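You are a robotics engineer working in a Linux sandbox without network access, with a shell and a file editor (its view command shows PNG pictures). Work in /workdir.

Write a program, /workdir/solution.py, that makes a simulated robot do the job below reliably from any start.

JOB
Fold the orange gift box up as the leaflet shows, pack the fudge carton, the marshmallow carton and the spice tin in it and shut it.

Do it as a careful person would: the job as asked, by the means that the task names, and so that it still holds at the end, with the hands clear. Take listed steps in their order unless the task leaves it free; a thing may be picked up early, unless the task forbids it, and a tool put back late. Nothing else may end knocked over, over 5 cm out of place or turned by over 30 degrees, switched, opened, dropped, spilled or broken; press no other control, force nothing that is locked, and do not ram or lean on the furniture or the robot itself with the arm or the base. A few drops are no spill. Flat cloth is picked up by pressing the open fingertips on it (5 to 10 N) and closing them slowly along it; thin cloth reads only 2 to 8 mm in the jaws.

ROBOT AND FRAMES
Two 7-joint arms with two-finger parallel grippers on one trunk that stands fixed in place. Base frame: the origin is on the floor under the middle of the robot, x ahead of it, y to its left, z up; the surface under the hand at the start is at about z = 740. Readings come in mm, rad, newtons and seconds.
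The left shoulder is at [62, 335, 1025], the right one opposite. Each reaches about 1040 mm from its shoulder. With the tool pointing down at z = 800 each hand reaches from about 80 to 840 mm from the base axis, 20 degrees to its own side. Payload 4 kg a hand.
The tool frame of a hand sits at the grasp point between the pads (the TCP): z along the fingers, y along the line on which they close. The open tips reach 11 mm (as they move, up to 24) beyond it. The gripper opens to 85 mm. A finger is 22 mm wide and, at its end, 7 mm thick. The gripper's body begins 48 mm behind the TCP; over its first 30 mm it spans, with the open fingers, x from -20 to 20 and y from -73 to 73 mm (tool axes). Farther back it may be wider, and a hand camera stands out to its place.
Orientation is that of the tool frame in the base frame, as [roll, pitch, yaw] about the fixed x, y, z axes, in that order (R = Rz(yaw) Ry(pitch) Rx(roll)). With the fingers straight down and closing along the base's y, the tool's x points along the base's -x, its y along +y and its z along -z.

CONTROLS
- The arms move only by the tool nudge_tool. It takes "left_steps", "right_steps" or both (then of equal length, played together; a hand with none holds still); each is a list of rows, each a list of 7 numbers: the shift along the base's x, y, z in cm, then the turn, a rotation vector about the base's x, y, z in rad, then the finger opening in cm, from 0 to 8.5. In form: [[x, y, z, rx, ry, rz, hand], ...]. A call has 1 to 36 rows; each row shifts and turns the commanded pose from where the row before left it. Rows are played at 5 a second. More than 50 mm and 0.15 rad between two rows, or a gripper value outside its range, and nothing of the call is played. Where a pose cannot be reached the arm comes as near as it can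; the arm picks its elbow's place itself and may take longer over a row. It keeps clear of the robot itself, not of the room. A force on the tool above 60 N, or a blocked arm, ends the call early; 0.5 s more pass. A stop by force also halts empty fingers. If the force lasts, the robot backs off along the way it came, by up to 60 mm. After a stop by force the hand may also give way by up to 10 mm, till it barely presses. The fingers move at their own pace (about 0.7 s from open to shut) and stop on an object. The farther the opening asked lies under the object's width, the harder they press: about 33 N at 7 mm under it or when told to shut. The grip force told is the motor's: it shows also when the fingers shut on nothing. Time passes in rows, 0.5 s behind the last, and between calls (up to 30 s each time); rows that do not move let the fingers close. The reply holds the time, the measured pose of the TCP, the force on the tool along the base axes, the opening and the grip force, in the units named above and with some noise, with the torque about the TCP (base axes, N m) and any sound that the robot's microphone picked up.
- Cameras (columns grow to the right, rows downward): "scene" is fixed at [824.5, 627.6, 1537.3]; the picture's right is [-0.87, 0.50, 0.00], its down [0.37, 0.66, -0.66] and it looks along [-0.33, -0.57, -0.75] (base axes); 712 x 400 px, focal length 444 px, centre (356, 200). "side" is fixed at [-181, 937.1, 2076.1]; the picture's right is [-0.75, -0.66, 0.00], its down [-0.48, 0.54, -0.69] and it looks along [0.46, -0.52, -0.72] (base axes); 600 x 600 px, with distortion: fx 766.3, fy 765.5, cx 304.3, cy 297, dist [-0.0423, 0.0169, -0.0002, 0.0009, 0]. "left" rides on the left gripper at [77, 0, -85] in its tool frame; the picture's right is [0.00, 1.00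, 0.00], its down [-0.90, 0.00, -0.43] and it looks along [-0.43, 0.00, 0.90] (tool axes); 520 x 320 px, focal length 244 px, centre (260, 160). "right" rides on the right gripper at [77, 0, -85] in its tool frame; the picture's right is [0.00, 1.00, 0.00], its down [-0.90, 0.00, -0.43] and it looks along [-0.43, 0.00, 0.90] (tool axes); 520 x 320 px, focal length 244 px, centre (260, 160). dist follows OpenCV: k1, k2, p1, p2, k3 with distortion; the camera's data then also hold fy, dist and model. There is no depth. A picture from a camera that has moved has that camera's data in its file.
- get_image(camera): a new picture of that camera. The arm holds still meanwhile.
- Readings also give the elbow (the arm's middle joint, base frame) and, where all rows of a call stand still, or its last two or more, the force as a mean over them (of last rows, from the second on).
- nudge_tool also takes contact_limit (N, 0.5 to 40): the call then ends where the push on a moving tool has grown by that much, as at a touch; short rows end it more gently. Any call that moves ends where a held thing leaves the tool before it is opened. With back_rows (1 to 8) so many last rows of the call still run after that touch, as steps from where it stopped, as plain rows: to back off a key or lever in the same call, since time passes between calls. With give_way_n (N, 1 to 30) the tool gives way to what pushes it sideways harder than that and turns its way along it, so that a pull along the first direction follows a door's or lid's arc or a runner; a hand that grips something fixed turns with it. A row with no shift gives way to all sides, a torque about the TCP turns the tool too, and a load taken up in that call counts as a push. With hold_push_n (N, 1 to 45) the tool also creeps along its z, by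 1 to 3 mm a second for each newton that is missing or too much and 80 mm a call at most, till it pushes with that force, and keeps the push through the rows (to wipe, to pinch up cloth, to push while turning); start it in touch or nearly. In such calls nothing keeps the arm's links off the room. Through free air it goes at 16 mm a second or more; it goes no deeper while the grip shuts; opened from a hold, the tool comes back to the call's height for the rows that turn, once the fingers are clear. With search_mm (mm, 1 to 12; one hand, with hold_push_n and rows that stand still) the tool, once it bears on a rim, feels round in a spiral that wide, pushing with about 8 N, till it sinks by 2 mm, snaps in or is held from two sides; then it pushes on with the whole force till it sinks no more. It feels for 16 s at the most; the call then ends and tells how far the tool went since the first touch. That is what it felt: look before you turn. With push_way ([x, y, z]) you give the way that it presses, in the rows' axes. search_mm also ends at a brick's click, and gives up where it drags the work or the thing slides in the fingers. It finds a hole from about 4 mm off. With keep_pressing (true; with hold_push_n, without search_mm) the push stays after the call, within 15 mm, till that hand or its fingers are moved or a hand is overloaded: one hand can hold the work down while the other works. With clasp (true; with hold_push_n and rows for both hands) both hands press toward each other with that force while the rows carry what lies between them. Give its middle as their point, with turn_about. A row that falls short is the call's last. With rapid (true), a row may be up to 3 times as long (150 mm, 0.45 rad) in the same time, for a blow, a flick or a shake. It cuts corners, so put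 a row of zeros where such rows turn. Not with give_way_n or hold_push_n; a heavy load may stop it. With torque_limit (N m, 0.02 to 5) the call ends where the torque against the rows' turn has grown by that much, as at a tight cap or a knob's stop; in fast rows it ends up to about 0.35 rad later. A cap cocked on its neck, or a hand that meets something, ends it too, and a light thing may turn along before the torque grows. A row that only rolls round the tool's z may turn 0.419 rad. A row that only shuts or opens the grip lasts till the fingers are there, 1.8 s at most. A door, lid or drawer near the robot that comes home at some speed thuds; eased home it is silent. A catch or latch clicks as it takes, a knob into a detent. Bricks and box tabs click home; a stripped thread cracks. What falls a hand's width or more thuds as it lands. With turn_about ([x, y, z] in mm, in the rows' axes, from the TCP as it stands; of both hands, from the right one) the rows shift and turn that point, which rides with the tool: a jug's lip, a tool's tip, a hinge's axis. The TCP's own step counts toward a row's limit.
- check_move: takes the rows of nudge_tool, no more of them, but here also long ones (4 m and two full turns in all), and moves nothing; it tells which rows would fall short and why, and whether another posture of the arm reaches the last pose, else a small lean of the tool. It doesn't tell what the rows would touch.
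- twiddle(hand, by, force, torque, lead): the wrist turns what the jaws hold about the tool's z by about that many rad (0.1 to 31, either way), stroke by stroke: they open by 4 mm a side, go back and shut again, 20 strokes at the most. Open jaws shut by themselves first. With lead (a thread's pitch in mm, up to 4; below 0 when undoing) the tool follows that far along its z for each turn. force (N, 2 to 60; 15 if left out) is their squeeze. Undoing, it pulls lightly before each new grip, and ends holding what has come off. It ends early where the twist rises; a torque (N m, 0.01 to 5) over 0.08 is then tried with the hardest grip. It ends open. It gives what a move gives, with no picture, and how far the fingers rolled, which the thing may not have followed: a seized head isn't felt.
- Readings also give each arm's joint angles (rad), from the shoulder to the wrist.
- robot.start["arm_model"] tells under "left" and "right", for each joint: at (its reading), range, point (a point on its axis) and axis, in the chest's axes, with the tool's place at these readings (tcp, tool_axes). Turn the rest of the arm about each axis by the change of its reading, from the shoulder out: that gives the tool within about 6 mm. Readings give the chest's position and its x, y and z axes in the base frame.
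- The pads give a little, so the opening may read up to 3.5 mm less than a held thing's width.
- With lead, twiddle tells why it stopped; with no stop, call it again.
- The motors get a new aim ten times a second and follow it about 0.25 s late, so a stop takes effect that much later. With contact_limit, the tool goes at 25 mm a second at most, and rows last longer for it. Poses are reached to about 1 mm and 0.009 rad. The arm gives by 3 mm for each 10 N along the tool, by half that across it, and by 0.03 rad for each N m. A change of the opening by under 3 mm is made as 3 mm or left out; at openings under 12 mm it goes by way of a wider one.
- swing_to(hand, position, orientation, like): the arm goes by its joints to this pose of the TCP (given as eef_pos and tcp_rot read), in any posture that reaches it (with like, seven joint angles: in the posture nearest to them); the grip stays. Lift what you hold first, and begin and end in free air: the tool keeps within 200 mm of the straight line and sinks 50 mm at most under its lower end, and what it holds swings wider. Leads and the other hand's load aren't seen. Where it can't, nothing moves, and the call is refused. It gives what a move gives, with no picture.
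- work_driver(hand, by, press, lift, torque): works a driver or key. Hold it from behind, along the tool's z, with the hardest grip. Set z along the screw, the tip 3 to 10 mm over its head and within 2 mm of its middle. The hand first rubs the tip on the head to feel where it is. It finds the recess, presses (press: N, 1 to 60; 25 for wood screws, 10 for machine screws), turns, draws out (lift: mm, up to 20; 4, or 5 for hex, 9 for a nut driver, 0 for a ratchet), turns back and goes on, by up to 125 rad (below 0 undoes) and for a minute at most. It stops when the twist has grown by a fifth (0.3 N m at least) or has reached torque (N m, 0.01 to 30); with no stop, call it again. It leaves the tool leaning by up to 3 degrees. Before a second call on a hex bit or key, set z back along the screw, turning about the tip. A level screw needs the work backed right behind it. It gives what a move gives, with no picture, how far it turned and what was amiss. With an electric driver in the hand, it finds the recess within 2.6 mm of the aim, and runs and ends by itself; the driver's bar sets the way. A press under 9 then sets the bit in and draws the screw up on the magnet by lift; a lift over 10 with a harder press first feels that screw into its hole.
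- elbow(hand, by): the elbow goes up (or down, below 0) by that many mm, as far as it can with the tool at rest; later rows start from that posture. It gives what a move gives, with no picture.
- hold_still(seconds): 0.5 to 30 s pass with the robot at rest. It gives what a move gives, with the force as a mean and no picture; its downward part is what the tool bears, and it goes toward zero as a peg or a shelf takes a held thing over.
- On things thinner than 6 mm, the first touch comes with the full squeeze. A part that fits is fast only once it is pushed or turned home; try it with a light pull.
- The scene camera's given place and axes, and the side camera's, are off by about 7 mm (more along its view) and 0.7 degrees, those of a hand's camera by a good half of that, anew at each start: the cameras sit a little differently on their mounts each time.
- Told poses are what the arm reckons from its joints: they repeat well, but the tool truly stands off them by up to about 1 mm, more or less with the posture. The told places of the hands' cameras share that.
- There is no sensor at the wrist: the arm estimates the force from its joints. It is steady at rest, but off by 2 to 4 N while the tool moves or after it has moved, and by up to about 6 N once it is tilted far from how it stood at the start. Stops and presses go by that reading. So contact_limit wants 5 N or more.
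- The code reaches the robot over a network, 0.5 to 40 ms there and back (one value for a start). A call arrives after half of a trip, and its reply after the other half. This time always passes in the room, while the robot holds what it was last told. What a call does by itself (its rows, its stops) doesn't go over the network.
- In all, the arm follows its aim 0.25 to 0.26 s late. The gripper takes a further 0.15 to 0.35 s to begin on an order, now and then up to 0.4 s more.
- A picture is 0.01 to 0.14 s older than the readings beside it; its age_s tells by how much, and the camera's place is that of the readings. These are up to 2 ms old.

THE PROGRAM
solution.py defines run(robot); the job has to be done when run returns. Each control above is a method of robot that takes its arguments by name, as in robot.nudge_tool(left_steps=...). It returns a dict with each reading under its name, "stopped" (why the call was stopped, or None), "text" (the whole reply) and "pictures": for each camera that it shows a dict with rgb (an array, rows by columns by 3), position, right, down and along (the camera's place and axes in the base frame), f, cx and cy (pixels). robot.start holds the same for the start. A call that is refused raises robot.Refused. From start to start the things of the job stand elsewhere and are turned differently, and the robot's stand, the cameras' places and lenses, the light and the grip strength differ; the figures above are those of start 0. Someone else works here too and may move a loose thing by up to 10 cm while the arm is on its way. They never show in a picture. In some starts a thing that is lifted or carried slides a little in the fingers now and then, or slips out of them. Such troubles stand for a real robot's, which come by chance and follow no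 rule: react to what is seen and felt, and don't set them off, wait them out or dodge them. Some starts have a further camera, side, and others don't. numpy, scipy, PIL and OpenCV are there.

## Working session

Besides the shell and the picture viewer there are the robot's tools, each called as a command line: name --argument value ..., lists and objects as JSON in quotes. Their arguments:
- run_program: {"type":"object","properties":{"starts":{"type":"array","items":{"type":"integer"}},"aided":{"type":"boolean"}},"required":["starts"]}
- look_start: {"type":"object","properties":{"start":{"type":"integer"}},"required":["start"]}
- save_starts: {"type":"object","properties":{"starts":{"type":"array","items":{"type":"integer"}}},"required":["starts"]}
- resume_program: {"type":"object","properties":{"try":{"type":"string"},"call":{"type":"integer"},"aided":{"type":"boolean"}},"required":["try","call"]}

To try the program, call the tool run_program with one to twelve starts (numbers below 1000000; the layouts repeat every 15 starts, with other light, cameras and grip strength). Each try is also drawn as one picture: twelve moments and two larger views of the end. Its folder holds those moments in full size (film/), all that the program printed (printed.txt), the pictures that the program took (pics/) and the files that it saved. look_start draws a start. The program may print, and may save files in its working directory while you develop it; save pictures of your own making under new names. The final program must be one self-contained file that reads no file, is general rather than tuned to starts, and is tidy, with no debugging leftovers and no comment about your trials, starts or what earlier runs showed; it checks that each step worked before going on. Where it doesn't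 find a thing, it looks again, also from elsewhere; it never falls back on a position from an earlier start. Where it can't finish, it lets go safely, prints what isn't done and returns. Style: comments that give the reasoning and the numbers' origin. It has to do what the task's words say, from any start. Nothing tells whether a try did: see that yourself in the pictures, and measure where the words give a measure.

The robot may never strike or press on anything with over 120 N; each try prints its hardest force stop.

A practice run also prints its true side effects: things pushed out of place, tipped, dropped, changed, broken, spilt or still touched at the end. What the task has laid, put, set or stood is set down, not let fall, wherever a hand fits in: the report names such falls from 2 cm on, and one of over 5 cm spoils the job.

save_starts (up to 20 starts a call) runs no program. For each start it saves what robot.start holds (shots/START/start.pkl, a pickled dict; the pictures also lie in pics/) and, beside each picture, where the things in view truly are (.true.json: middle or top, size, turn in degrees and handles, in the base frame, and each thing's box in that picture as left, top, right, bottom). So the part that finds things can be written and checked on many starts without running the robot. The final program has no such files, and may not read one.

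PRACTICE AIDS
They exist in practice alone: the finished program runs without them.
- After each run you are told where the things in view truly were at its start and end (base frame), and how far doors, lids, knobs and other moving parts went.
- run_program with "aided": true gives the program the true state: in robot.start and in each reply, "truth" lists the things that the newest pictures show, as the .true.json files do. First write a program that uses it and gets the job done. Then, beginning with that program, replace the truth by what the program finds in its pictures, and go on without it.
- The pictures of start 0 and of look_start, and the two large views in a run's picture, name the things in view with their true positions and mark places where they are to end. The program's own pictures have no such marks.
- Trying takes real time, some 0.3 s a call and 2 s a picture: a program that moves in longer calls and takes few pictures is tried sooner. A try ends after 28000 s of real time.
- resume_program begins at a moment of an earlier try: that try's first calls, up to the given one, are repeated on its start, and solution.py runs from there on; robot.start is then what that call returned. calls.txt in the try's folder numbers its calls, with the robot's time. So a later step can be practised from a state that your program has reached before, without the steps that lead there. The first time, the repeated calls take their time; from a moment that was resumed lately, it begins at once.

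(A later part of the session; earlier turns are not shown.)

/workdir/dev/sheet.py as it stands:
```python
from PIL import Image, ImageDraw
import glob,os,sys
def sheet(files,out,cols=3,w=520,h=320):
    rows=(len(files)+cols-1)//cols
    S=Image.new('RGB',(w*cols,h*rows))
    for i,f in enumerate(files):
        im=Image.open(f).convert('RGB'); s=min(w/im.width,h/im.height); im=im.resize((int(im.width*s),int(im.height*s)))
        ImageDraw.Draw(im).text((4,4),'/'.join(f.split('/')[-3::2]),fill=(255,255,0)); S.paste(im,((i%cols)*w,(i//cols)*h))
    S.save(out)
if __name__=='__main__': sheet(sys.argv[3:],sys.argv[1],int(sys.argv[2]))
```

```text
truly, at the start (base frame, mm): orange gift box middle [539.0, -79.0, 741.0], turned 4.0 degrees; fudge carton middle [489.0, 394.0, 755.0], turned 74.0 degrees; orange gift box inside top [538.0, -75.0, 743.0], turned 4.0 degrees; marshmallow carton middle [579.0, 284.0, 756.0], turned -153.0 degrees; spice tin middle [660.0, -229.0, 756.0], turned 155.0 degrees; orange gift box front wall middle [544.0, -169.0, 741.0], turned to 0.0 degrees (shut 90.0, open 0.0); orange gift box left front ear middle [422.0, -176.0, 741.0], turned to -0.0 degrees (shut 90.0, open 0.0); orange gift box left outer wall middle [411.0, -87.0, 741.0], turned to -0.0 degrees (shut 90.0, open 0.0); orange gift box right front ear middle [666.0, -160.0, 741.0], turned to -0.0 degrees (shut 90.0, open 0.0); orange gift box back wall middle [533.0, 11.0, 741.0], turned to -0.0 degrees (shut 90.0, open 0.0); orange gift box right outer wall middle [666.0, -71.0, 741.0], turned to 0.0 degrees (shut 90.0, open 0.0); orange gift box left wall top middle [379.0, -89.0, 741.0], turned to 0.0 degrees (shut 90.0, open 0.0); orange gift box left back ear middle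 [411.0, 2.0, 741.0], turned to 0.0 degrees (shut 90.0, open 0.0); orange gift box right wall top middle [698.0, -69.0, 741.0], turned to 0.0 degrees (shut 90.0, open 0.0); orange gift box left inner wall middle [347.0, -91.0, 741.0], turned to 0.0 degrees (shut 90.0, open 0.0); orange gift box right back ear middle [655.0, 18.0, 741.0], turned to 0.0 degrees (shut 90.0, open 0.0)
truly, at the end (base frame, mm): orange gift box middle [521.0, -8.0, 741.0], turned -92.0 degrees; fudge carton middle [521.0, 41.0, 758.0], turned -2.0 degrees; orange gift box inside top [525.0, -8.0, 743.0], turned -92.0 degrees; spice tin middle [506.0, -64.0, 759.0], turned -161.0 degrees; orange gift box right wall top middle [517.0, -103.0, 800.0], turned to 83.0 degrees (shut 90.0, open 0.0); orange gift box left wall top middle [524.0, 87.0, 799.0], turned to 90.6 degrees (shut 90.0, open 0.0); orange gift box right lid wing middle [517.0, -95.0, 776.0], turned to 88.9 degrees (shut 90.0, open 0.0); orange gift box left lid wing middle [523.0, 80.0, 776.0], turned to 88.9 degrees (shut 90.0, open 0.0); orange gift box right outer wall middle [517.0, -106.0, 771.0], turned to 89.6 degrees (shut 90.0, open 0.0); orange gift box left outer wall middle [524.0, 91.0, 771.0], turned to 89.5 degrees (shut 90.0, open 0.0); orange gift box right inner wall middle [517.0, -99.0, 772.0], turned to 96.3 degrees (shut 90.0, open 0.0); orange gift box left inner wall middle [524.0, 83.0, 771.0], turned to 88.7 degrees (shut 90.0, open 0.0); orange gift box right back ear middle [551.0, -104.0, 769.0], turned to 89.6 degrees (shut 90.0, open 0.0); orange gift box left front ear middle [489.0, 88.0, 770.0], turned to 89.5 degrees (shut 90.0, open 0.0); orange gift box left back ear middle [557.0,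 86.0, 769.0], turned to 89.5 degrees (shut 90.0, open 0.0); orange gift box right front ear middle [483.0, -102.0, 770.0], turned to 89.5 degrees (shut 90.0, open 0.0)
truly, parts that move: orange gift box front wall turns from 90 (shut) to 0 (open) degrees: 0 at the start, 0 to 131.6 on the way, 89.2 at the end; orange gift box left front ear turns from 90 (shut) to 0 (open) degrees: -0 at the start, -0 to 164 on the way, 89.5 at the end; orange gift box left outer wall turns from 90 (shut) to 0 (open) degrees: -0 at the start, -0 to 94.4 on the way, 89.5 at the end; orange gift box right front ear turns from 90 (shut) to 0 (open) degrees: -0 at the start, -0 to 157.3 on the way, 89.5 at the end; orange gift box back wall turns from 90 (shut) to 0 (open) degrees: -0 at the start, -0.6 to 133.9 on the way, 89.2 at the end; orange gift box right outer wall turns from 90 (shut) to 0 (open) degrees: 0 at the start, 0 to 91.8 on the way, 89.6 at the end; orange gift box left wall top turns from 90 (shut) to 0 (open) degrees: 0 at the start, 0 to 95.1 on the way, 90.6 at the end; orange gift box left back ear turns from 90 (shut) to 0 (open) degrees: 0 at the start, -0.6 to 150.1 on the way, 89.5 at the end
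The box is folded, packed and shut.

start 130: the program ran to its end; ended at 892 s after 419 calls; force stops 0; side effects: none; picture: runs/071_start130/film.png
truly, at the start (base frame, mm): orange gift box middle [528.0, -129.0, 741.0], turned 20.0 degrees; fudge carton middle [555.0, 225.0, 755.0], turned 89.0 degrees; orange gift box inside top [527.0, -125.0, 743.0], turned 20.0 degrees; marshmallow carton middle [700.0, 320.0, 756.0], turned 127.0 degrees; spice tin middle [698.0, -303.0, 756.0], turned 106.0 degrees; orange gift box right lid wing middle [567.0, 78.0, 741.0], turned to 0.0 degrees (shut 90.0, open 0.0); orange gift box tuck flap middle [436.0, 120.0, 741.0], turned to -0.0 degrees (shut 90.0, open 0.0); orange gift box lid middle [466.0, 40.0, 741.0], turned to -0.0 degrees (shut 90.0, open 0.0); orange gift box left front ear middle [444.0, -255.0, 741.0], turned to -0.0 degrees (shut 90.0, open 0.0); orange gift box front wall middle [559.0, -213.0, 741.0], turned to 0.0 degrees (shut 90.0, open 0.0); orange gift box left outer wall middle [408.0, -173.0, 741.0], turned to 0.0 degrees (shut 90.0, open 0.0); orange gift box right back ear middle [612.0, -3.0, 741.0], turned to 0.0 degrees (shut 90.0, open 0.0); orange gift box left wall top middle [378.0, -184.0, 741.0], turned to 0.0 degrees (shut 90.0, open 0.0); orange gift box back wall middle [497.0, -44.0, 741.0], turned to -0.0 degrees (shut 90.0, open 0.0); orange gift box left inner wall middle [348.0, -195.0, 741.0], turned to 0.0 degrees (shut 90.0, open 0.0); orange gift box left lid wing middle [364.0, 3.0, 741.0], turned to 0.0 degrees (shut 90.0, open 0.0)
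truly, at the end (base frame, mm): orange gift box middle [516.0, -4.0, 741.0], turned -91.0 degrees; fudge carton middle [518.0, 44.0, 758.0], turned -2.0 degrees; marshmallow carton middle [513.0, -8.0, 759.0], turned -2.0 degrees; spice tin middle [503.0, -56.0, 759.0], turned 151.0 degrees; orange gift box right wall top middle [514.0, -99.0, 799.0], turned to 91.2 degrees (shut 90.0, open 0.0); orange gift box left wall top middle [519.0, 91.0, 800.0], turned to 90.2 degrees (shut 90.0, open 0.0); orange gift box right lid wing middle [514.0, -91.0, 776.0], turned to 88.9 degrees (shut 90.0, open 0.0); orange gift box right outer wall middle [514.0, -102.0, 771.0], turned to 89.5 degrees (shut 90.0, open 0.0); orange gift box left lid wing middle [518.0, 83.0, 776.0], turned to 88.9 degrees (shut 90.0, open 0.0); orange gift box left outer wall middle [519.0, 95.0, 771.0], turned to 89.5 degrees (shut 90.0, open 0.0); orange gift box right inner wall middle [514.0, -95.0, 771.0], turned to 88.1 degrees (shut 90.0, open 0.0); orange gift box left inner wall middle [519.0, 87.0, 771.0], turned to 89.1 degrees (shut 90.0, open 0.0); orange gift box right front ear middle [479.0, -98.0, 770.0], turned to 89.5 degrees (shut 90.0, open 0.0); orange gift box left front ear middle [484.0, 92.0, 770.0], turned to 89.5 degrees (shut 90.0, open 0.0); orange gift box left back ear middle [552.0, 90.0, 769.0], turned to 89.5 degrees (shut 90.0, open 0.0); orange gift box lid middle [517.0, -4.0, 797.0], turned to 91.0 degrees (shut 90.0, open 0.0)
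truly, parts that move: orange gift box right lid wing turns from 90 (shut) to 0 (open) degrees: 0 at the start, -1.2 to 149.1 on the way, 88.9 at the end; orange gift box tuck flap turns from 90 (shut) to 0 (open) degrees: -0 at the start, -0.1 to 123.1 on the way, 88.6 at the end; orange gift box lid turns from 90 (shut) to 0 (open) degrees: -0 at the start, -5.4 to 91 on the way, 91 at the end; orange gift box left front ear turns from 90 (shut) to 0 (open) degrees: -0 at the start, -0.4 to 162.2 on the way, 89.5 at the end; orange gift box front wall turns from 90 (shut) to 0 (open) degrees: 0 at the start, 0 to 134.3 on the way, 89.2 at the end; orange gift box left outer wall turns from 90 (shut) to 0 (open) degrees: 0 at the start, 0 to 94 on the way, 89.5 at the end; orange gift box right back ear turns from 90 (shut) to 0 (open) degrees: 0 at the start, 0 to 157.1 on the way, 89.6 at the end; orange gift box left wall top turns from 90 (shut) to 0 (open) degrees: 0 at the start, 0 to 99.2 on the way, 90.2 at the end
The box is folded, packed and shut.

start 131: the program ran to its end; ended at 896 s after 412 calls; force stops 0; side effects: none; picture: runs/071_start131/film.png
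truly, at the start (base frame, mm): orange gift box middle [478.0, 140.0, 741.0], turned -56.0 degrees; fudge carton middle [639.0, 458.0, 755.0], turned -141.0 degrees; orange gift box inside top [482.0, 142.0, 743.0], turned -56.0 degrees; marshmallow carton middle [521.0, 419.0, 756.0], turned 60.0 degrees; spice tin middle [546.0, -171.0, 756.0], turned -143.0 degrees; orange gift box right inner wall middle [586.0, -19.0, 741.0], turned to 0.0 degrees (shut 90.0, open 0.0); orange gift box right wall top middle [568.0, 8.0, 741.0], turned to 0.0 degrees (shut 90.0, open 0.0); orange gift box right front ear middle [473.0, -11.0, 741.0], turned to -0.0 degrees (shut 90.0, open 0.0); orange gift box right outer wall middle [550.0, 34.0, 741.0], turned to 0.0 degrees (shut 90.0, open 0.0); orange gift box left back ear middle [484.0, 291.0, 741.0], turned to 0.0 degrees (shut 90.0, open 0.0); orange gift box left lid wing middle [567.0, 331.0, 741.0], turned to 0.0 degrees (shut 90.0, open 0.0); orange gift box right back ear middle [621.0, 89.0, 741.0], turned to 0.0 degrees (shut 90.0, open 0.0); orange gift box left inner wall middle [371.0, 299.0, 741.0], turned to 0.0 degrees (shut 90.0, open 0.0); orange gift box left wall top middle [389.0, 272.0, 741.0], turned to 0.0 degrees (shut 90.0, open 0.0); orange gift box front wall middle [404.0, 89.0, 741.0], turned to 0.0 degrees (shut 90.0, open 0.0); orange gift box left outer wall middle [407.0, 246.0, 741.0], turned to 0.0 degrees (shut 90.0, open 0.0)
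truly, at the end (base frame, mm): orange gift box middle [518.0, -3.0, 741.0], turned -92.0 degrees; fudge carton middle [520.0, 46.0, 758.0], turned -2.0 degrees; orange gift box inside top [522.0, -3.0, 743.0], turned -92.0 degrees; marshmallow carton middle [515.0, -6.0, 759.0], turned -1.0 degrees; spice tin middle [505.0, -57.0, 759.0], turned -96.0 degrees; orange gift box right wall top middle [515.0, -98.0, 800.0], turned to 90.4 degrees (shut 90.0, open 0.0); orange gift box left wall top middle [520.0, 92.0, 800.0], turned to 89.1 degrees (shut 90.0, open 0.0); orange gift box right lid wing middle [515.0, -90.0, 776.0], turned to 88.9 degrees (shut 90.0, open 0.0); orange gift box right outer wall middle [515.0, -101.0, 771.0], turned to 89.5 degrees (shut 90.0, open 0.0); orange gift box left lid wing middle [520.0, 84.0, 776.0], turned to 88.9 degrees (shut 90.0, open 0.0); orange gift box left outer wall middle [520.0, 96.0, 771.0], turned to 89.5 degrees (shut 90.0, open 0.0); orange gift box right inner wall middle [515.0, -94.0, 771.0], turned to 88.9 degrees (shut 90.0, open 0.0); orange gift box left inner wall middle [520.0, 88.0, 771.0], turned to 90.1 degrees (shut 90.0, open 0.0); orange gift box right back ear middle [548.0, -99.0, 769.0], turned to 89.5 degrees (shut 90.0, open 0.0); orange gift box left front ear middle [486.0, 93.0, 770.0], turned to 89.5 degrees (shut 90.0, open 0.0); orange gift box right front ear middle [480.0, -97.0, 770.0], turned to 89.5 degrees (shut 90.0, open 0.0)
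truly, parts that move: orange gift box right inner wall turns from 90 (shut) to 0 (open) degrees: 0 at the start, 0 to 109.3 on the way, 88.9 at the end; orange gift box right wall top turns from 90 (shut) to 0 (open) degrees: 0 at the start, 0 to 99.4 on the way, 90.4 at the end; orange gift box right front ear turns from 90 (shut) to 0 (open) degrees: -0 at the start, -0.2 to 159.1 on the way, 89.5 at the end; orange gift box right outer wall turns from 90 (shut) to 0 (open) degrees: 0 at the start, 0 to 93.5 on the way, 89.5 at the end; orange gift box left back ear turns from 90 (shut) to 0 (open) degrees: 0 at the start, -0.7 to 153 on the way, 89.5 at the end; orange gift box left lid wing turns from 90 (shut) to 0 (open) degrees: 0 at the start, -0.4 to 149.4 on the way, 88.9 at the end; orange gift box right back ear turns from 90 (shut) to 0 (open) degrees: 0 at the start, 0 to 156.5 on the way, 89.5 at the end; orange gift box left inner wall turns from 90 (shut) to 0 (open) degrees: 0 at the start, 0 to 113.1 on the way, 90.1 at the end
The box is folded, packed and shut.

start 132: the program ran to its end; ended at 839 s after 394 calls; force stops 0; side effects: none; picture: runs/071_start132/film.png
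truly, at the start (base frame, mm): orange gift box middle [599.0, -17.0, 741.0], turned -165.0 degrees; fudge carton middle [688.0, 300.0, 755.0], turned 166.0 degrees; orange gift box inside top [600.0, -21.0, 743.0], turned -165.0 degrees; marshmallow carton middle [652.0, 200.0, 756.0], turned -10.0 degrees; spice tin middle [595.0, -392.0, 756.0], turned 50.0 degrees; orange gift box right lid wing middle [540.0, -220.0, 741.0], turned to 0.0 degrees (shut 90.0, open 0.0); orange gift box right back ear middle [503.0, -135.0, 741.0], turned to 0.0 degrees (shut 90.0, open 0.0); orange gift box front wall middle [575.0, 70.0, 741.0], turned to 0.0 degrees (shut 90.0, open 0.0); orange gift box lid middle [645.0, -191.0, 741.0], turned to -0.0 degrees (shut 90.0, open 0.0); orange gift box right front ear middle [457.0, 37.0, 741.0], turned to -0.0 degrees (shut 90.0, open 0.0); orange gift box right wall top middle [444.0, -59.0, 741.0], turned to -0.0 degrees (shut 90.0, open 0.0); orange gift box back wall middle [622.0, -105.0, 741.0], turned to -0.0 degrees (shut 90.0, open 0.0); orange gift box tuck flap middle [667.0, -273.0, 741.0], turned to -0.0 degrees (shut 90.0, open 0.0); orange gift box right outer wall middle [475.0, -50.0, 741.0], turned to -0.0 degrees (shut 90.0, open 0.0); orange gift box right inner wall middle [413.0, -67.0, 741.0], turned to -0.0 degrees (shut 90.0, open 0.0); orange gift box left front ear middle [694.0, 100.0, 741.0], turned to -0.0 degrees (shut 90.0, open 0.0)
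truly, at the end (base frame, mm): orange gift box middle [515.0, -1.0, 741.0], turned -94.0 degrees; fudge carton middle [518.0, 45.0, 758.0], turned -3.0 degrees; marshmallow carton middle [510.0, -6.0, 759.0], turned 176.0 degrees; spice tin middle [500.0, -55.0, 759.0], turned 92.0 degrees; orange gift box right wall top middle [509.0, -96.0, 799.0], turned to 90.7 degrees (shut 90.0, open 0.0); orange gift box left wall top middle [522.0, 94.0, 800.0], turned to 87.4 degrees (shut 90.0, open 0.0); orange gift box right lid wing middle [509.0, -89.0, 776.0], turned to 88.9 degrees (shut 90.0, open 0.0); orange gift box left lid wing middle [521.0, 86.0, 776.0], turned to 88.9 degrees (shut 90.0, open 0.0); orange gift box right outer wall middle [509.0, -100.0, 771.0], turned to 89.5 degrees (shut 90.0, open 0.0); orange gift box left outer wall middle [522.0, 97.0, 771.0], turned to 89.5 degrees (shut 90.0, open 0.0); orange gift box right inner wall middle [509.0, -93.0, 771.0], turned to 88.6 degrees (shut 90.0, open 0.0); orange gift box left inner wall middle [521.0, 90.0, 771.0], turned to 91.9 degrees (shut 90.0, open 0.0); orange gift box right back ear middle [542.0, -99.0, 769.0], turned to 89.6 degrees (shut 90.0, open 0.0); orange gift box left front ear middle [487.0, 96.0, 770.0], turned to 89.5 degrees (shut 90.0, open 0.0); orange gift box left back ear middle [555.0, 91.0, 769.0], turned to 89.5 degrees (shut 90.0, open 0.0); orange gift box right front ear middle [474.0, -94.0, 770.0], turned to 89.5 degrees (shut 90.0, open 0.0)
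truly, parts that move: orange gift box right lid wing turns from 90 (shut) to 0 (open) degrees: 0 at the start, -1 to 152.4 on the way, 88.9 at the end; orange gift box right back ear turns from 90 (shut) to 0 (open) degrees: 0 at the start, -0.7 to 157.9 on the way, 89.6 at the end; orange gift box front wall turns from 90 (shut) to 0 (open) degrees: 0 at the start, 0 to 131.5 on the way, 89.3 at the end; orange gift box lid turns from 90 (shut) to 0 (open) degrees: -0 at the start, -5.4 to 91 on the way, 91 at the end; orange gift box right front ear turns from 90 (shut) to 0 (open) degrees: -0 at the start, -0 to 156.4 on the way, 89.5 at the end; orange gift box right wall top turns from 90 (shut) to 0 (open) degrees: -0 at the start, -0 to 99.3 on the way, 90.7 at the end; orange gift box back wall turns from 90 (shut) to 0 (open) degrees: -0 at the start, -0.8 to 134.7 on the way, 89.2 at the end; orange gift box tuck flap turns from 90 (shut) to 0 (open) degrees: -0 at the start, -0.2 to 122.8 on the way, 88.6 at the end
The box is folded, packed and shut.

start 133: the program ran to its end; ended at 886 s after 412 calls; force stops 0; side effects: none; picture: runs/071_start133/film.png
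truly, at the start (base frame, mm): orange gift box middle [554.0, 93.0, 741.0], turned 148.0 degrees; fudge carton middle [652.0, 405.0, 755.0], turned -155.0 degrees; orange gift box inside top [552.0, 89.0, 743.0], turned 148.0 degrees; marshmallow carton middle [490.0, 419.0, 756.0], turned 177.0 degrees; spice tin middle [621.0, -218.0, 756.0], turned 74.0 degrees; orange gift box right front ear middle [499.0, 234.0, 741.0], turned to -0.0 degrees (shut 90.0, open 0.0); orange gift box right lid wing middle [366.0, -2.0, 741.0], turned to 0.0 degrees (shut 90.0, open 0.0); orange gift box lid middle [458.0, -59.0, 741.0], turned to -0.0 degrees (shut 90.0, open 0.0); orange gift box right back ear middle [403.0, 83.0, 741.0], turned to 0.0 degrees (shut 90.0, open 0.0); orange gift box front wall middle [603.0, 169.0, 741.0], turned to 0.0 degrees (shut 90.0, open 0.0); orange gift box tuck flap middle [412.0, -131.0, 741.0], turned to 0.0 degrees (shut 90.0, open 0.0); orange gift box right wall top middle [420.0, 179.0, 741.0], turned to 0.0 degrees (shut 90.0, open 0.0); orange gift box right outer wall middle [447.0, 161.0, 741.0], turned to 0.0 degrees (shut 90.0, open 0.0); orange gift box right inner wall middle [393.0, 196.0, 741.0], turned to 0.0 degrees (shut 90.0, open 0.0); orange gift box back wall middle [506.0, 16.0, 741.0], turned to -0.0 degrees (shut 90.0, open 0.0); orange gift box left lid wing middle [549.0, -118.0, 741.0], turned to 0.0 degrees (shut 90.0, open 0.0)
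truly, at the end (base frame, mm): orange gift box middle [521.0, -2.0, 741.0], turned -91.0 degrees; fudge carton middle [520.0, 46.0, 758.0], turned -1.0 degrees; orange gift box inside top [525.0, -2.0, 743.0], turned -91.0 degrees; marshmallow carton middle [513.0, -6.0, 759.0], turned 0.0 degrees; spice tin middle [508.0, -55.0, 759.0], turned 118.0 degrees; orange gift box left wall top middle [522.0, 93.0, 799.0], turned to 90.8 degrees (shut 90.0, open 0.0); orange gift box right wall top middle [520.0, -97.0, 800.0], turned to 86.1 degrees (shut 90.0, open 0.0); orange gift box left lid wing middle [521.0, 86.0, 776.0], turned to 87.8 degrees (shut 90.0, open 0.0); orange gift box right lid wing middle [519.0, -89.0, 776.0], turned to 88.9 degrees (shut 90.0, open 0.0); orange gift box left outer wall middle [522.0, 97.0, 771.0], turned to 89.6 degrees (shut 90.0, open 0.0); orange gift box right outer wall middle [519.0, -100.0, 771.0], turned to 89.5 degrees (shut 90.0, open 0.0); orange gift box left inner wall middle [522.0, 90.0, 771.0], turned to 89.5 degrees (shut 90.0, open 0.0); orange gift box right inner wall middle [520.0, -93.0, 771.0], turned to 93.2 degrees (shut 90.0, open 0.0); orange gift box left front ear middle [487.0, 94.0, 770.0], turned to 89.5 degrees (shut 90.0, open 0.0); orange gift box left back ear middle [555.0, 93.0, 769.0], turned to 89.6 degrees (shut 90.0, open 0.0); orange gift box right front ear middle [485.0, -97.0, 770.0], turned to 89.5 degrees (shut 90.0, open 0.0)
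truly, parts that move: orange gift box right front ear turns from 90 (shut) to 0 (open) degrees: -0 at the start, -0 to 157.9 on the way, 89.5 at the end; orange gift box right lid wing turns from 90 (shut) to 0 (open) degrees: 0 at the start, -1.3 to 151.1 on the way, 88.9 at the end; orange gift box lid turns from 90 (shut) to 0 (open) degrees: -0 at the start, -4.8 to 91 on the way, 91 at the end; orange gift box right back ear turns from 90 (shut) to 0 (open) degrees: 0 at the start, 0 to 155.5 on the way, 89.5 at the end; orange gift box front wall turns from 90 (shut) to 0 (open) degrees: 0 at the start, 0 to 132.2 on the way, 89.2 at the end; orange gift box tuck flap turns from 90 (shut) to 0 (open) degrees: 0 at the start, -0.8 to 122 on the way, 88.6 at the end; orange gift box right wall top turns from 90 (shut) to 0 (open) degrees: 0 at the start, 0 to 99.3 on the way, 86.1 at the end; orange gift box right outer wall turns from 90 (shut) to 0 (open) degrees: 0 at the start, 0 to 92.7 on the way, 89.5 at the end
move the things to be packed aside: the spice tin is not squarely between the fingers
move the things to be packed aside: not done yet
The box is folded, packed and shut.

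start 134: the program ran to its end; ended at 900 s after 406 calls; force stops 0; side effects: none; picture: runs/071_start134/film.png
truly, at the start (base frame, mm): orange gift box middle [566.0, -18.0, 741.0], turned 76.0 degrees; fudge carton middle [610.0, 347.0, 755.0], turned -101.0 degrees; orange gift box inside top [562.0, -17.0, 743.0], turned 76.0 degrees; marshmallow carton middle [487.0, 409.0, 756.0], turned 47.0 degrees; spice tin middle [755.0, -315.0, 756.0], turned -165.0 degrees; orange gift box left outer wall middle [535.0, -141.0, 741.0], turned to 0.0 degrees (shut 90.0, open 0.0); orange gift box left wall top middle [527.0, -173.0, 741.0], turned to 0.0 degrees (shut 90.0, open 0.0); orange gift box left back ear middle [450.0, -115.0, 741.0], turned to 0.0 degrees (shut 90.0, open 0.0); orange gift box left inner wall middle [520.0, -204.0, 741.0], turned to 0.0 degrees (shut 90.0, open 0.0); orange gift box left front ear middle [623.0, -158.0, 741.0], turned to -0.0 degrees (shut 90.0, open 0.0); orange gift box back wall middle [478.0, 4.0, 741.0], turned to -0.0 degrees (shut 90.0, open 0.0); orange gift box front wall middle [653.0, -39.0, 741.0], turned to 0.0 degrees (shut 90.0, open 0.0); orange gift box left lid wing middle [364.0, -79.0, 741.0], turned to 0.0 degrees (shut 90.0, open 0.0); orange gift box lid middle [392.0, 26.0, 741.0], turned to -0.0 degrees (shut 90.0, open 0.0); orange gift box right outer wall middle [597.0, 106.0, 741.0], turned to 0.0 degrees (shut 90.0, open 0.0); orange gift box right back ear middle [509.0, 123.0, 741.0], turned to 0.0 degrees (shut 90.0, open 0.0)
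truly, at the end (base frame, mm): orange gift box middle [515.0, -8.0, 741.0], turned -93.0 degrees; fudge carton middle [518.0, 43.0, 758.0], turned 176.0 degrees; orange gift box inside top [519.0, -8.0, 743.0], turned -93.0 degrees; marshmallow carton middle [511.0, -8.0, 759.0], turned 174.0 degrees; spice tin middle [502.0, -62.0, 759.0], turned -123.0 degrees; orange gift box right wall top middle [509.0, -103.0, 800.0], turned to 82.3 degrees (shut 90.0, open 0.0); orange gift box left wall top middle [520.0, 87.0, 800.0], turned to 83.9 degrees (shut 90.0, open 0.0); orange gift box right lid wing middle [510.0, -95.0, 776.0], turned to 89.0 degrees (shut 90.0, open 0.0); orange gift box right outer wall middle [509.0, -106.0, 771.0], turned to 89.6 degrees (shut 90.0, open 0.0); orange gift box right inner wall middle [510.0, -99.0, 772.0], turned to 96.9 degrees (shut 90.0, open 0.0); orange gift box left lid wing middle [519.0, 79.0, 776.0], turned to 89.0 degrees (shut 90.0, open 0.0); orange gift box left outer wall middle [520.0, 90.0, 771.0], turned to 89.5 degrees (shut 90.0, open 0.0); orange gift box right back ear middle [543.0, -105.0, 769.0], turned to 89.6 degrees (shut 90.0, open 0.0); orange gift box left inner wall middle [519.0, 83.0, 772.0], turned to 95.4 degrees (shut 90.0, open 0.0); orange gift box left front ear middle [485.0, 89.0, 770.0], turned to 89.5 degrees (shut 90.0, open 0.0); orange gift box right front ear middle [475.0, -101.0, 770.0], turned to 89.5 degrees (shut 90.0, open 0.0)
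truly, parts that move: orange gift box left outer wall turns from 90 (shut) to 0 (open) degrees: 0 at the start, -0.1 to 94.5 on the way, 89.5 at the end; orange gift box left wall top turns from 90 (shut) to 0 (open) degrees: 0 at the start, 0 to 97.5 on the way, 83.9 at the end; orange gift box left back ear turns from 90 (shut) to 0 (open) degrees: 0 at the start, -0.3 to 154.2 on the way, 89.6 at the end; orange gift box left inner wall turns from 90 (shut) to 0 (open) degrees: 0 at the start, 0 to 108.8 on the way, 95.4 at the end; orange gift box left front ear turns from 90 (shut) to 0 (open) degrees: -0 at the start, -0 to 160.2 on the way, 89.5 at the end; orange gift box back wall turns from 90 (shut) to 0 (open) degrees: -0 at the start, -0.9 to 133.7 on the way, 89.2 at the end; orange gift box front wall turns from 90 (shut) to 0 (open) degrees: 0 at the start, 0 to 132.8 on the way, 89.2 at the end; orange gift box left lid wing turns from 90 (shut) to 0 (open) degrees: 0 at the start, -1.5 to 151.7 on the way, 89 at the end
The box is folded, packed and shut.

start 135: the program ran to its end; ended at 880 s after 404 calls; force stops 0; side effects: none; picture: runs/071_start135/film.png
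truly, at the start (base frame, mm): orange gift box middle [525.0, 51.0, 741.0], turned -100.0 degrees; fudge carton middle [605.0, 407.0, 755.0], turned 167.0 degrees; orange gift box inside top [529.0, 50.0, 743.0], turned -100.0 degrees; marshmallow carton middle [453.0, 354.0, 756.0], turned -24.0 degrees; spice tin middle [722.0, -229.0, 756.0], turned -171.0 degrees; orange gift box right front ear middle [415.0, -53.0, 741.0], turned to -0.0 degrees (shut 90.0, open 0.0); orange gift box right outer wall middle [502.0, -74.0, 741.0], turned to 0.0 degrees (shut 90.0, open 0.0); orange gift box right wall top middle [496.0, -106.0, 741.0], turned to 0.0 degrees (shut 90.0, open 0.0); orange gift box right inner wall middle [490.0, -137.0, 741.0], turned to 0.0 degrees (shut 90.0, open 0.0); orange gift box front wall middle [436.0, 67.0, 741.0], turned to 0.0 degrees (shut 90.0, open 0.0); orange gift box right back ear middle [591.0, -85.0, 741.0], turned to 0.0 degrees (shut 90.0, open 0.0); orange gift box back wall middle [614.0, 35.0, 741.0], turned to -0.0 degrees (shut 90.0, open 0.0); orange gift box right lid wing middle [683.0, -88.0, 741.0], turned to 0.0 degrees (shut 90.0, open 0.0); orange gift box left front ear middle [459.0, 187.0, 741.0], turned to -0.0 degrees (shut 90.0, open 0.0); orange gift box left outer wall middle [548.0, 177.0, 741.0], turned to 0.0 degrees (shut 90.0, open 0.0); orange gift box lid middle [701.0, 19.0, 741.0], turned to -0.0 degrees (shut 90.0, open 0.0)
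truly, at the end (base frame, mm): orange gift box middle [514.0, -2.0, 741.0], turned -93.0 degrees; orange gift box inside top [518.0, -2.0, 743.0], turned -93.0 degrees; marshmallow carton middle [512.0, -5.0, 759.0], turned 177.0 degrees; spice tin middle [499.0, -53.0, 759.0], turned -128.0 degrees; orange gift box right wall top middle [510.0, -97.0, 800.0], turned to 82.8 degrees (shut 90.0, open 0.0); orange gift box left wall top middle [518.0, 93.0, 800.0], turned to 85.8 degrees (shut 90.0, open 0.0); orange gift box right lid wing middle [510.0, -90.0, 776.0], turned to 88.9 degrees (shut 90.0, open 0.0); orange gift box right outer wall middle [509.0, -101.0, 771.0], turned to 89.6 degrees (shut 90.0, open 0.0); orange gift box right inner wall middle [510.0, -94.0, 772.0], turned to 96.5 degrees (shut 90.0, open 0.0); orange gift box left lid wing middle [518.0, 85.0, 776.0], turned to 88.9 degrees (shut 90.0, open 0.0); orange gift box left outer wall middle [518.0, 96.0, 771.0], turned to 89.5 degrees (shut 90.0, open 0.0); orange gift box right back ear middle [543.0, -99.0, 769.0], turned to 89.6 degrees (shut 90.0, open 0.0); orange gift box left inner wall middle [518.0, 89.0, 771.0], turned to 93.5 degrees (shut 90.0, open 0.0); orange gift box right front ear middle [475.0, -96.0, 770.0], turned to 89.5 degrees (shut 90.0, open 0.0); orange gift box left front ear middle [484.0, 94.0, 770.0], turned to 89.5 degrees (shut 90.0, open 0.0); orange gift box left back ear middle [552.0, 91.0, 769.0], turned to 89.6 degrees (shut 90.0, open 0.0)
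truly, parts that move: orange gift box right front ear turns from 90 (shut) to 0 (open) degrees: -0 at the start, -0 to 157.4 on the way, 89.5 at the end; orange gift box right outer wall turns from 90 (shut) to 0 (open) degrees: 0 at the start, 0 to 94.3 on the way, 89.6 at the end; orange gift box right wall top turns from 90 (shut) to 0 (open) degrees: 0 at the start, 0 to 99.2 on the way, 82.8 at the end; orange gift box right inner wall turns from 90 (shut) to 0 (open) degrees: 0 at the start, 0 to 108.3 on the way, 96.5 at the end; orange gift box front wall turns from 90 (shut) to 0 (open) degrees: 0 at the start, 0 to 131.9 on the way, 89.2 at the end; orange gift box right back ear turns from 90 (shut) to 0 (open) degrees: 0 at the start, 0 to 159 on the way, 89.6 at the end; orange gift box back wall turns from 90 (shut) to 0 (open) degrees: -0 at the start, -0.9 to 134 on the way, 89.2 at the end; orange gift box right lid wing turns from 90 (shut) to 0 (open) degrees: 0 at the start, -1 to 148.3 on the way, 88.9 at the end
The box is folded, packed and shut.
```

```bash
cd /workdir && python - <<'E'
import sys,glob; sys.path.insert(0,'dev')
from sheet import sheet
fs=[]
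for n in range(124,136):
    p=sorted(glob.glob(f'runs/071_start{n}/pics/*_right.png')); fs+=[p[-2],p[-1]]
sheet(fs,'/tmp/a.png',4,455,280)
E
cmp solution.py dev/final_071.py && cmp solution.py runs/071_start135/solution.py && echo same; grep -nE "open\(|truth|pickle|json|import os|start [0-9]|TODO|debug" solution.py
```

```text
same
```

View /tmp/a.png

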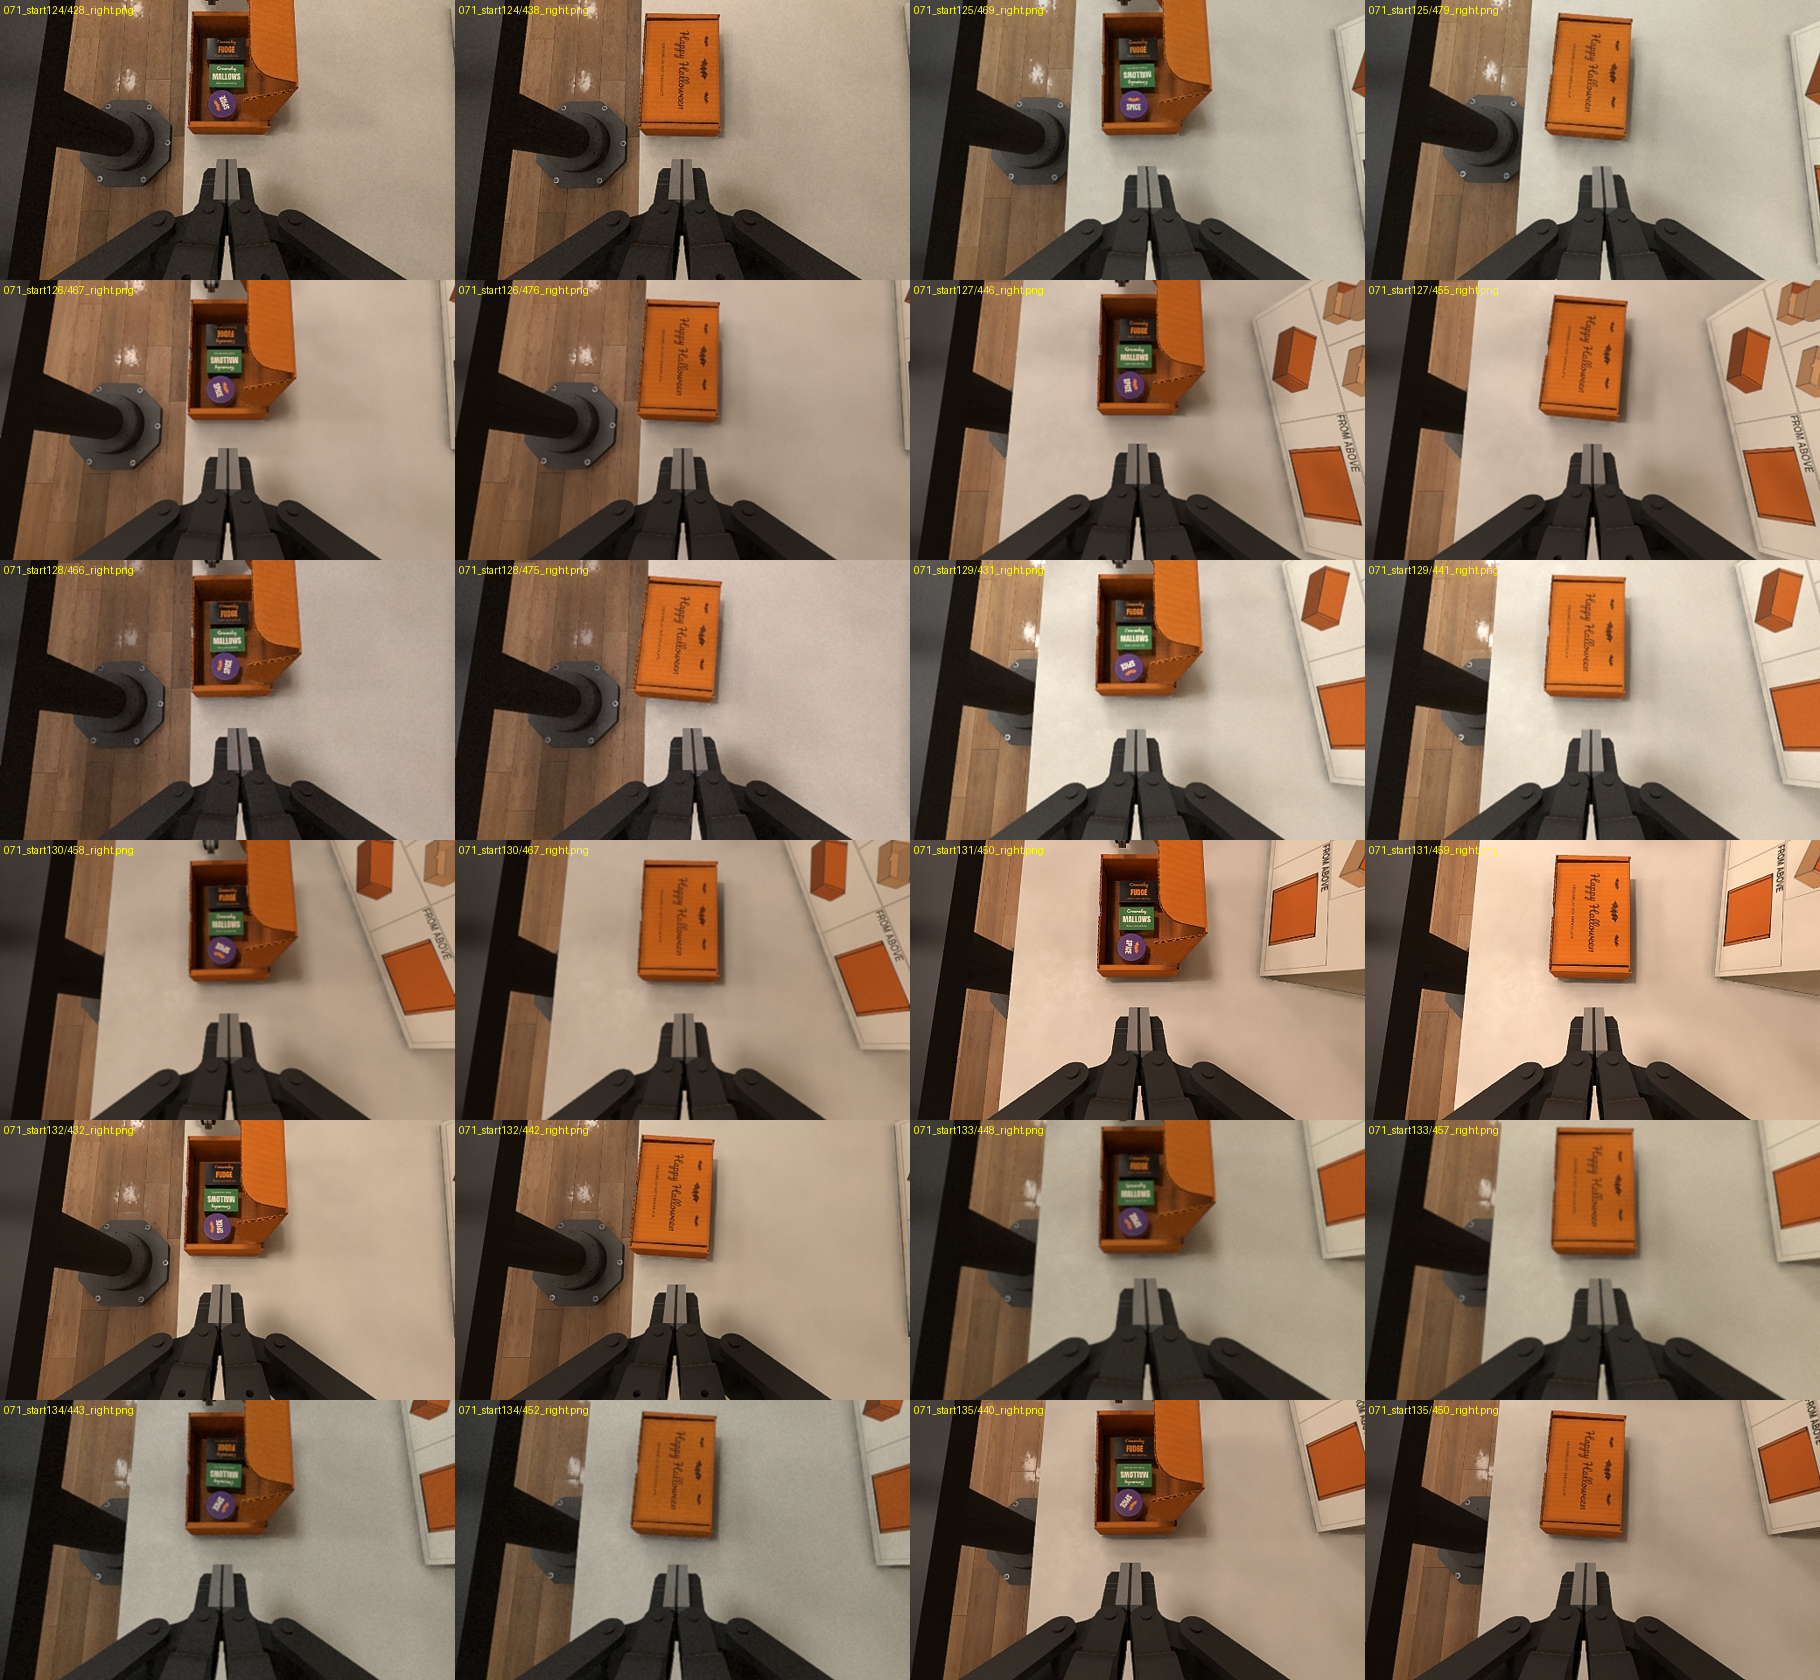

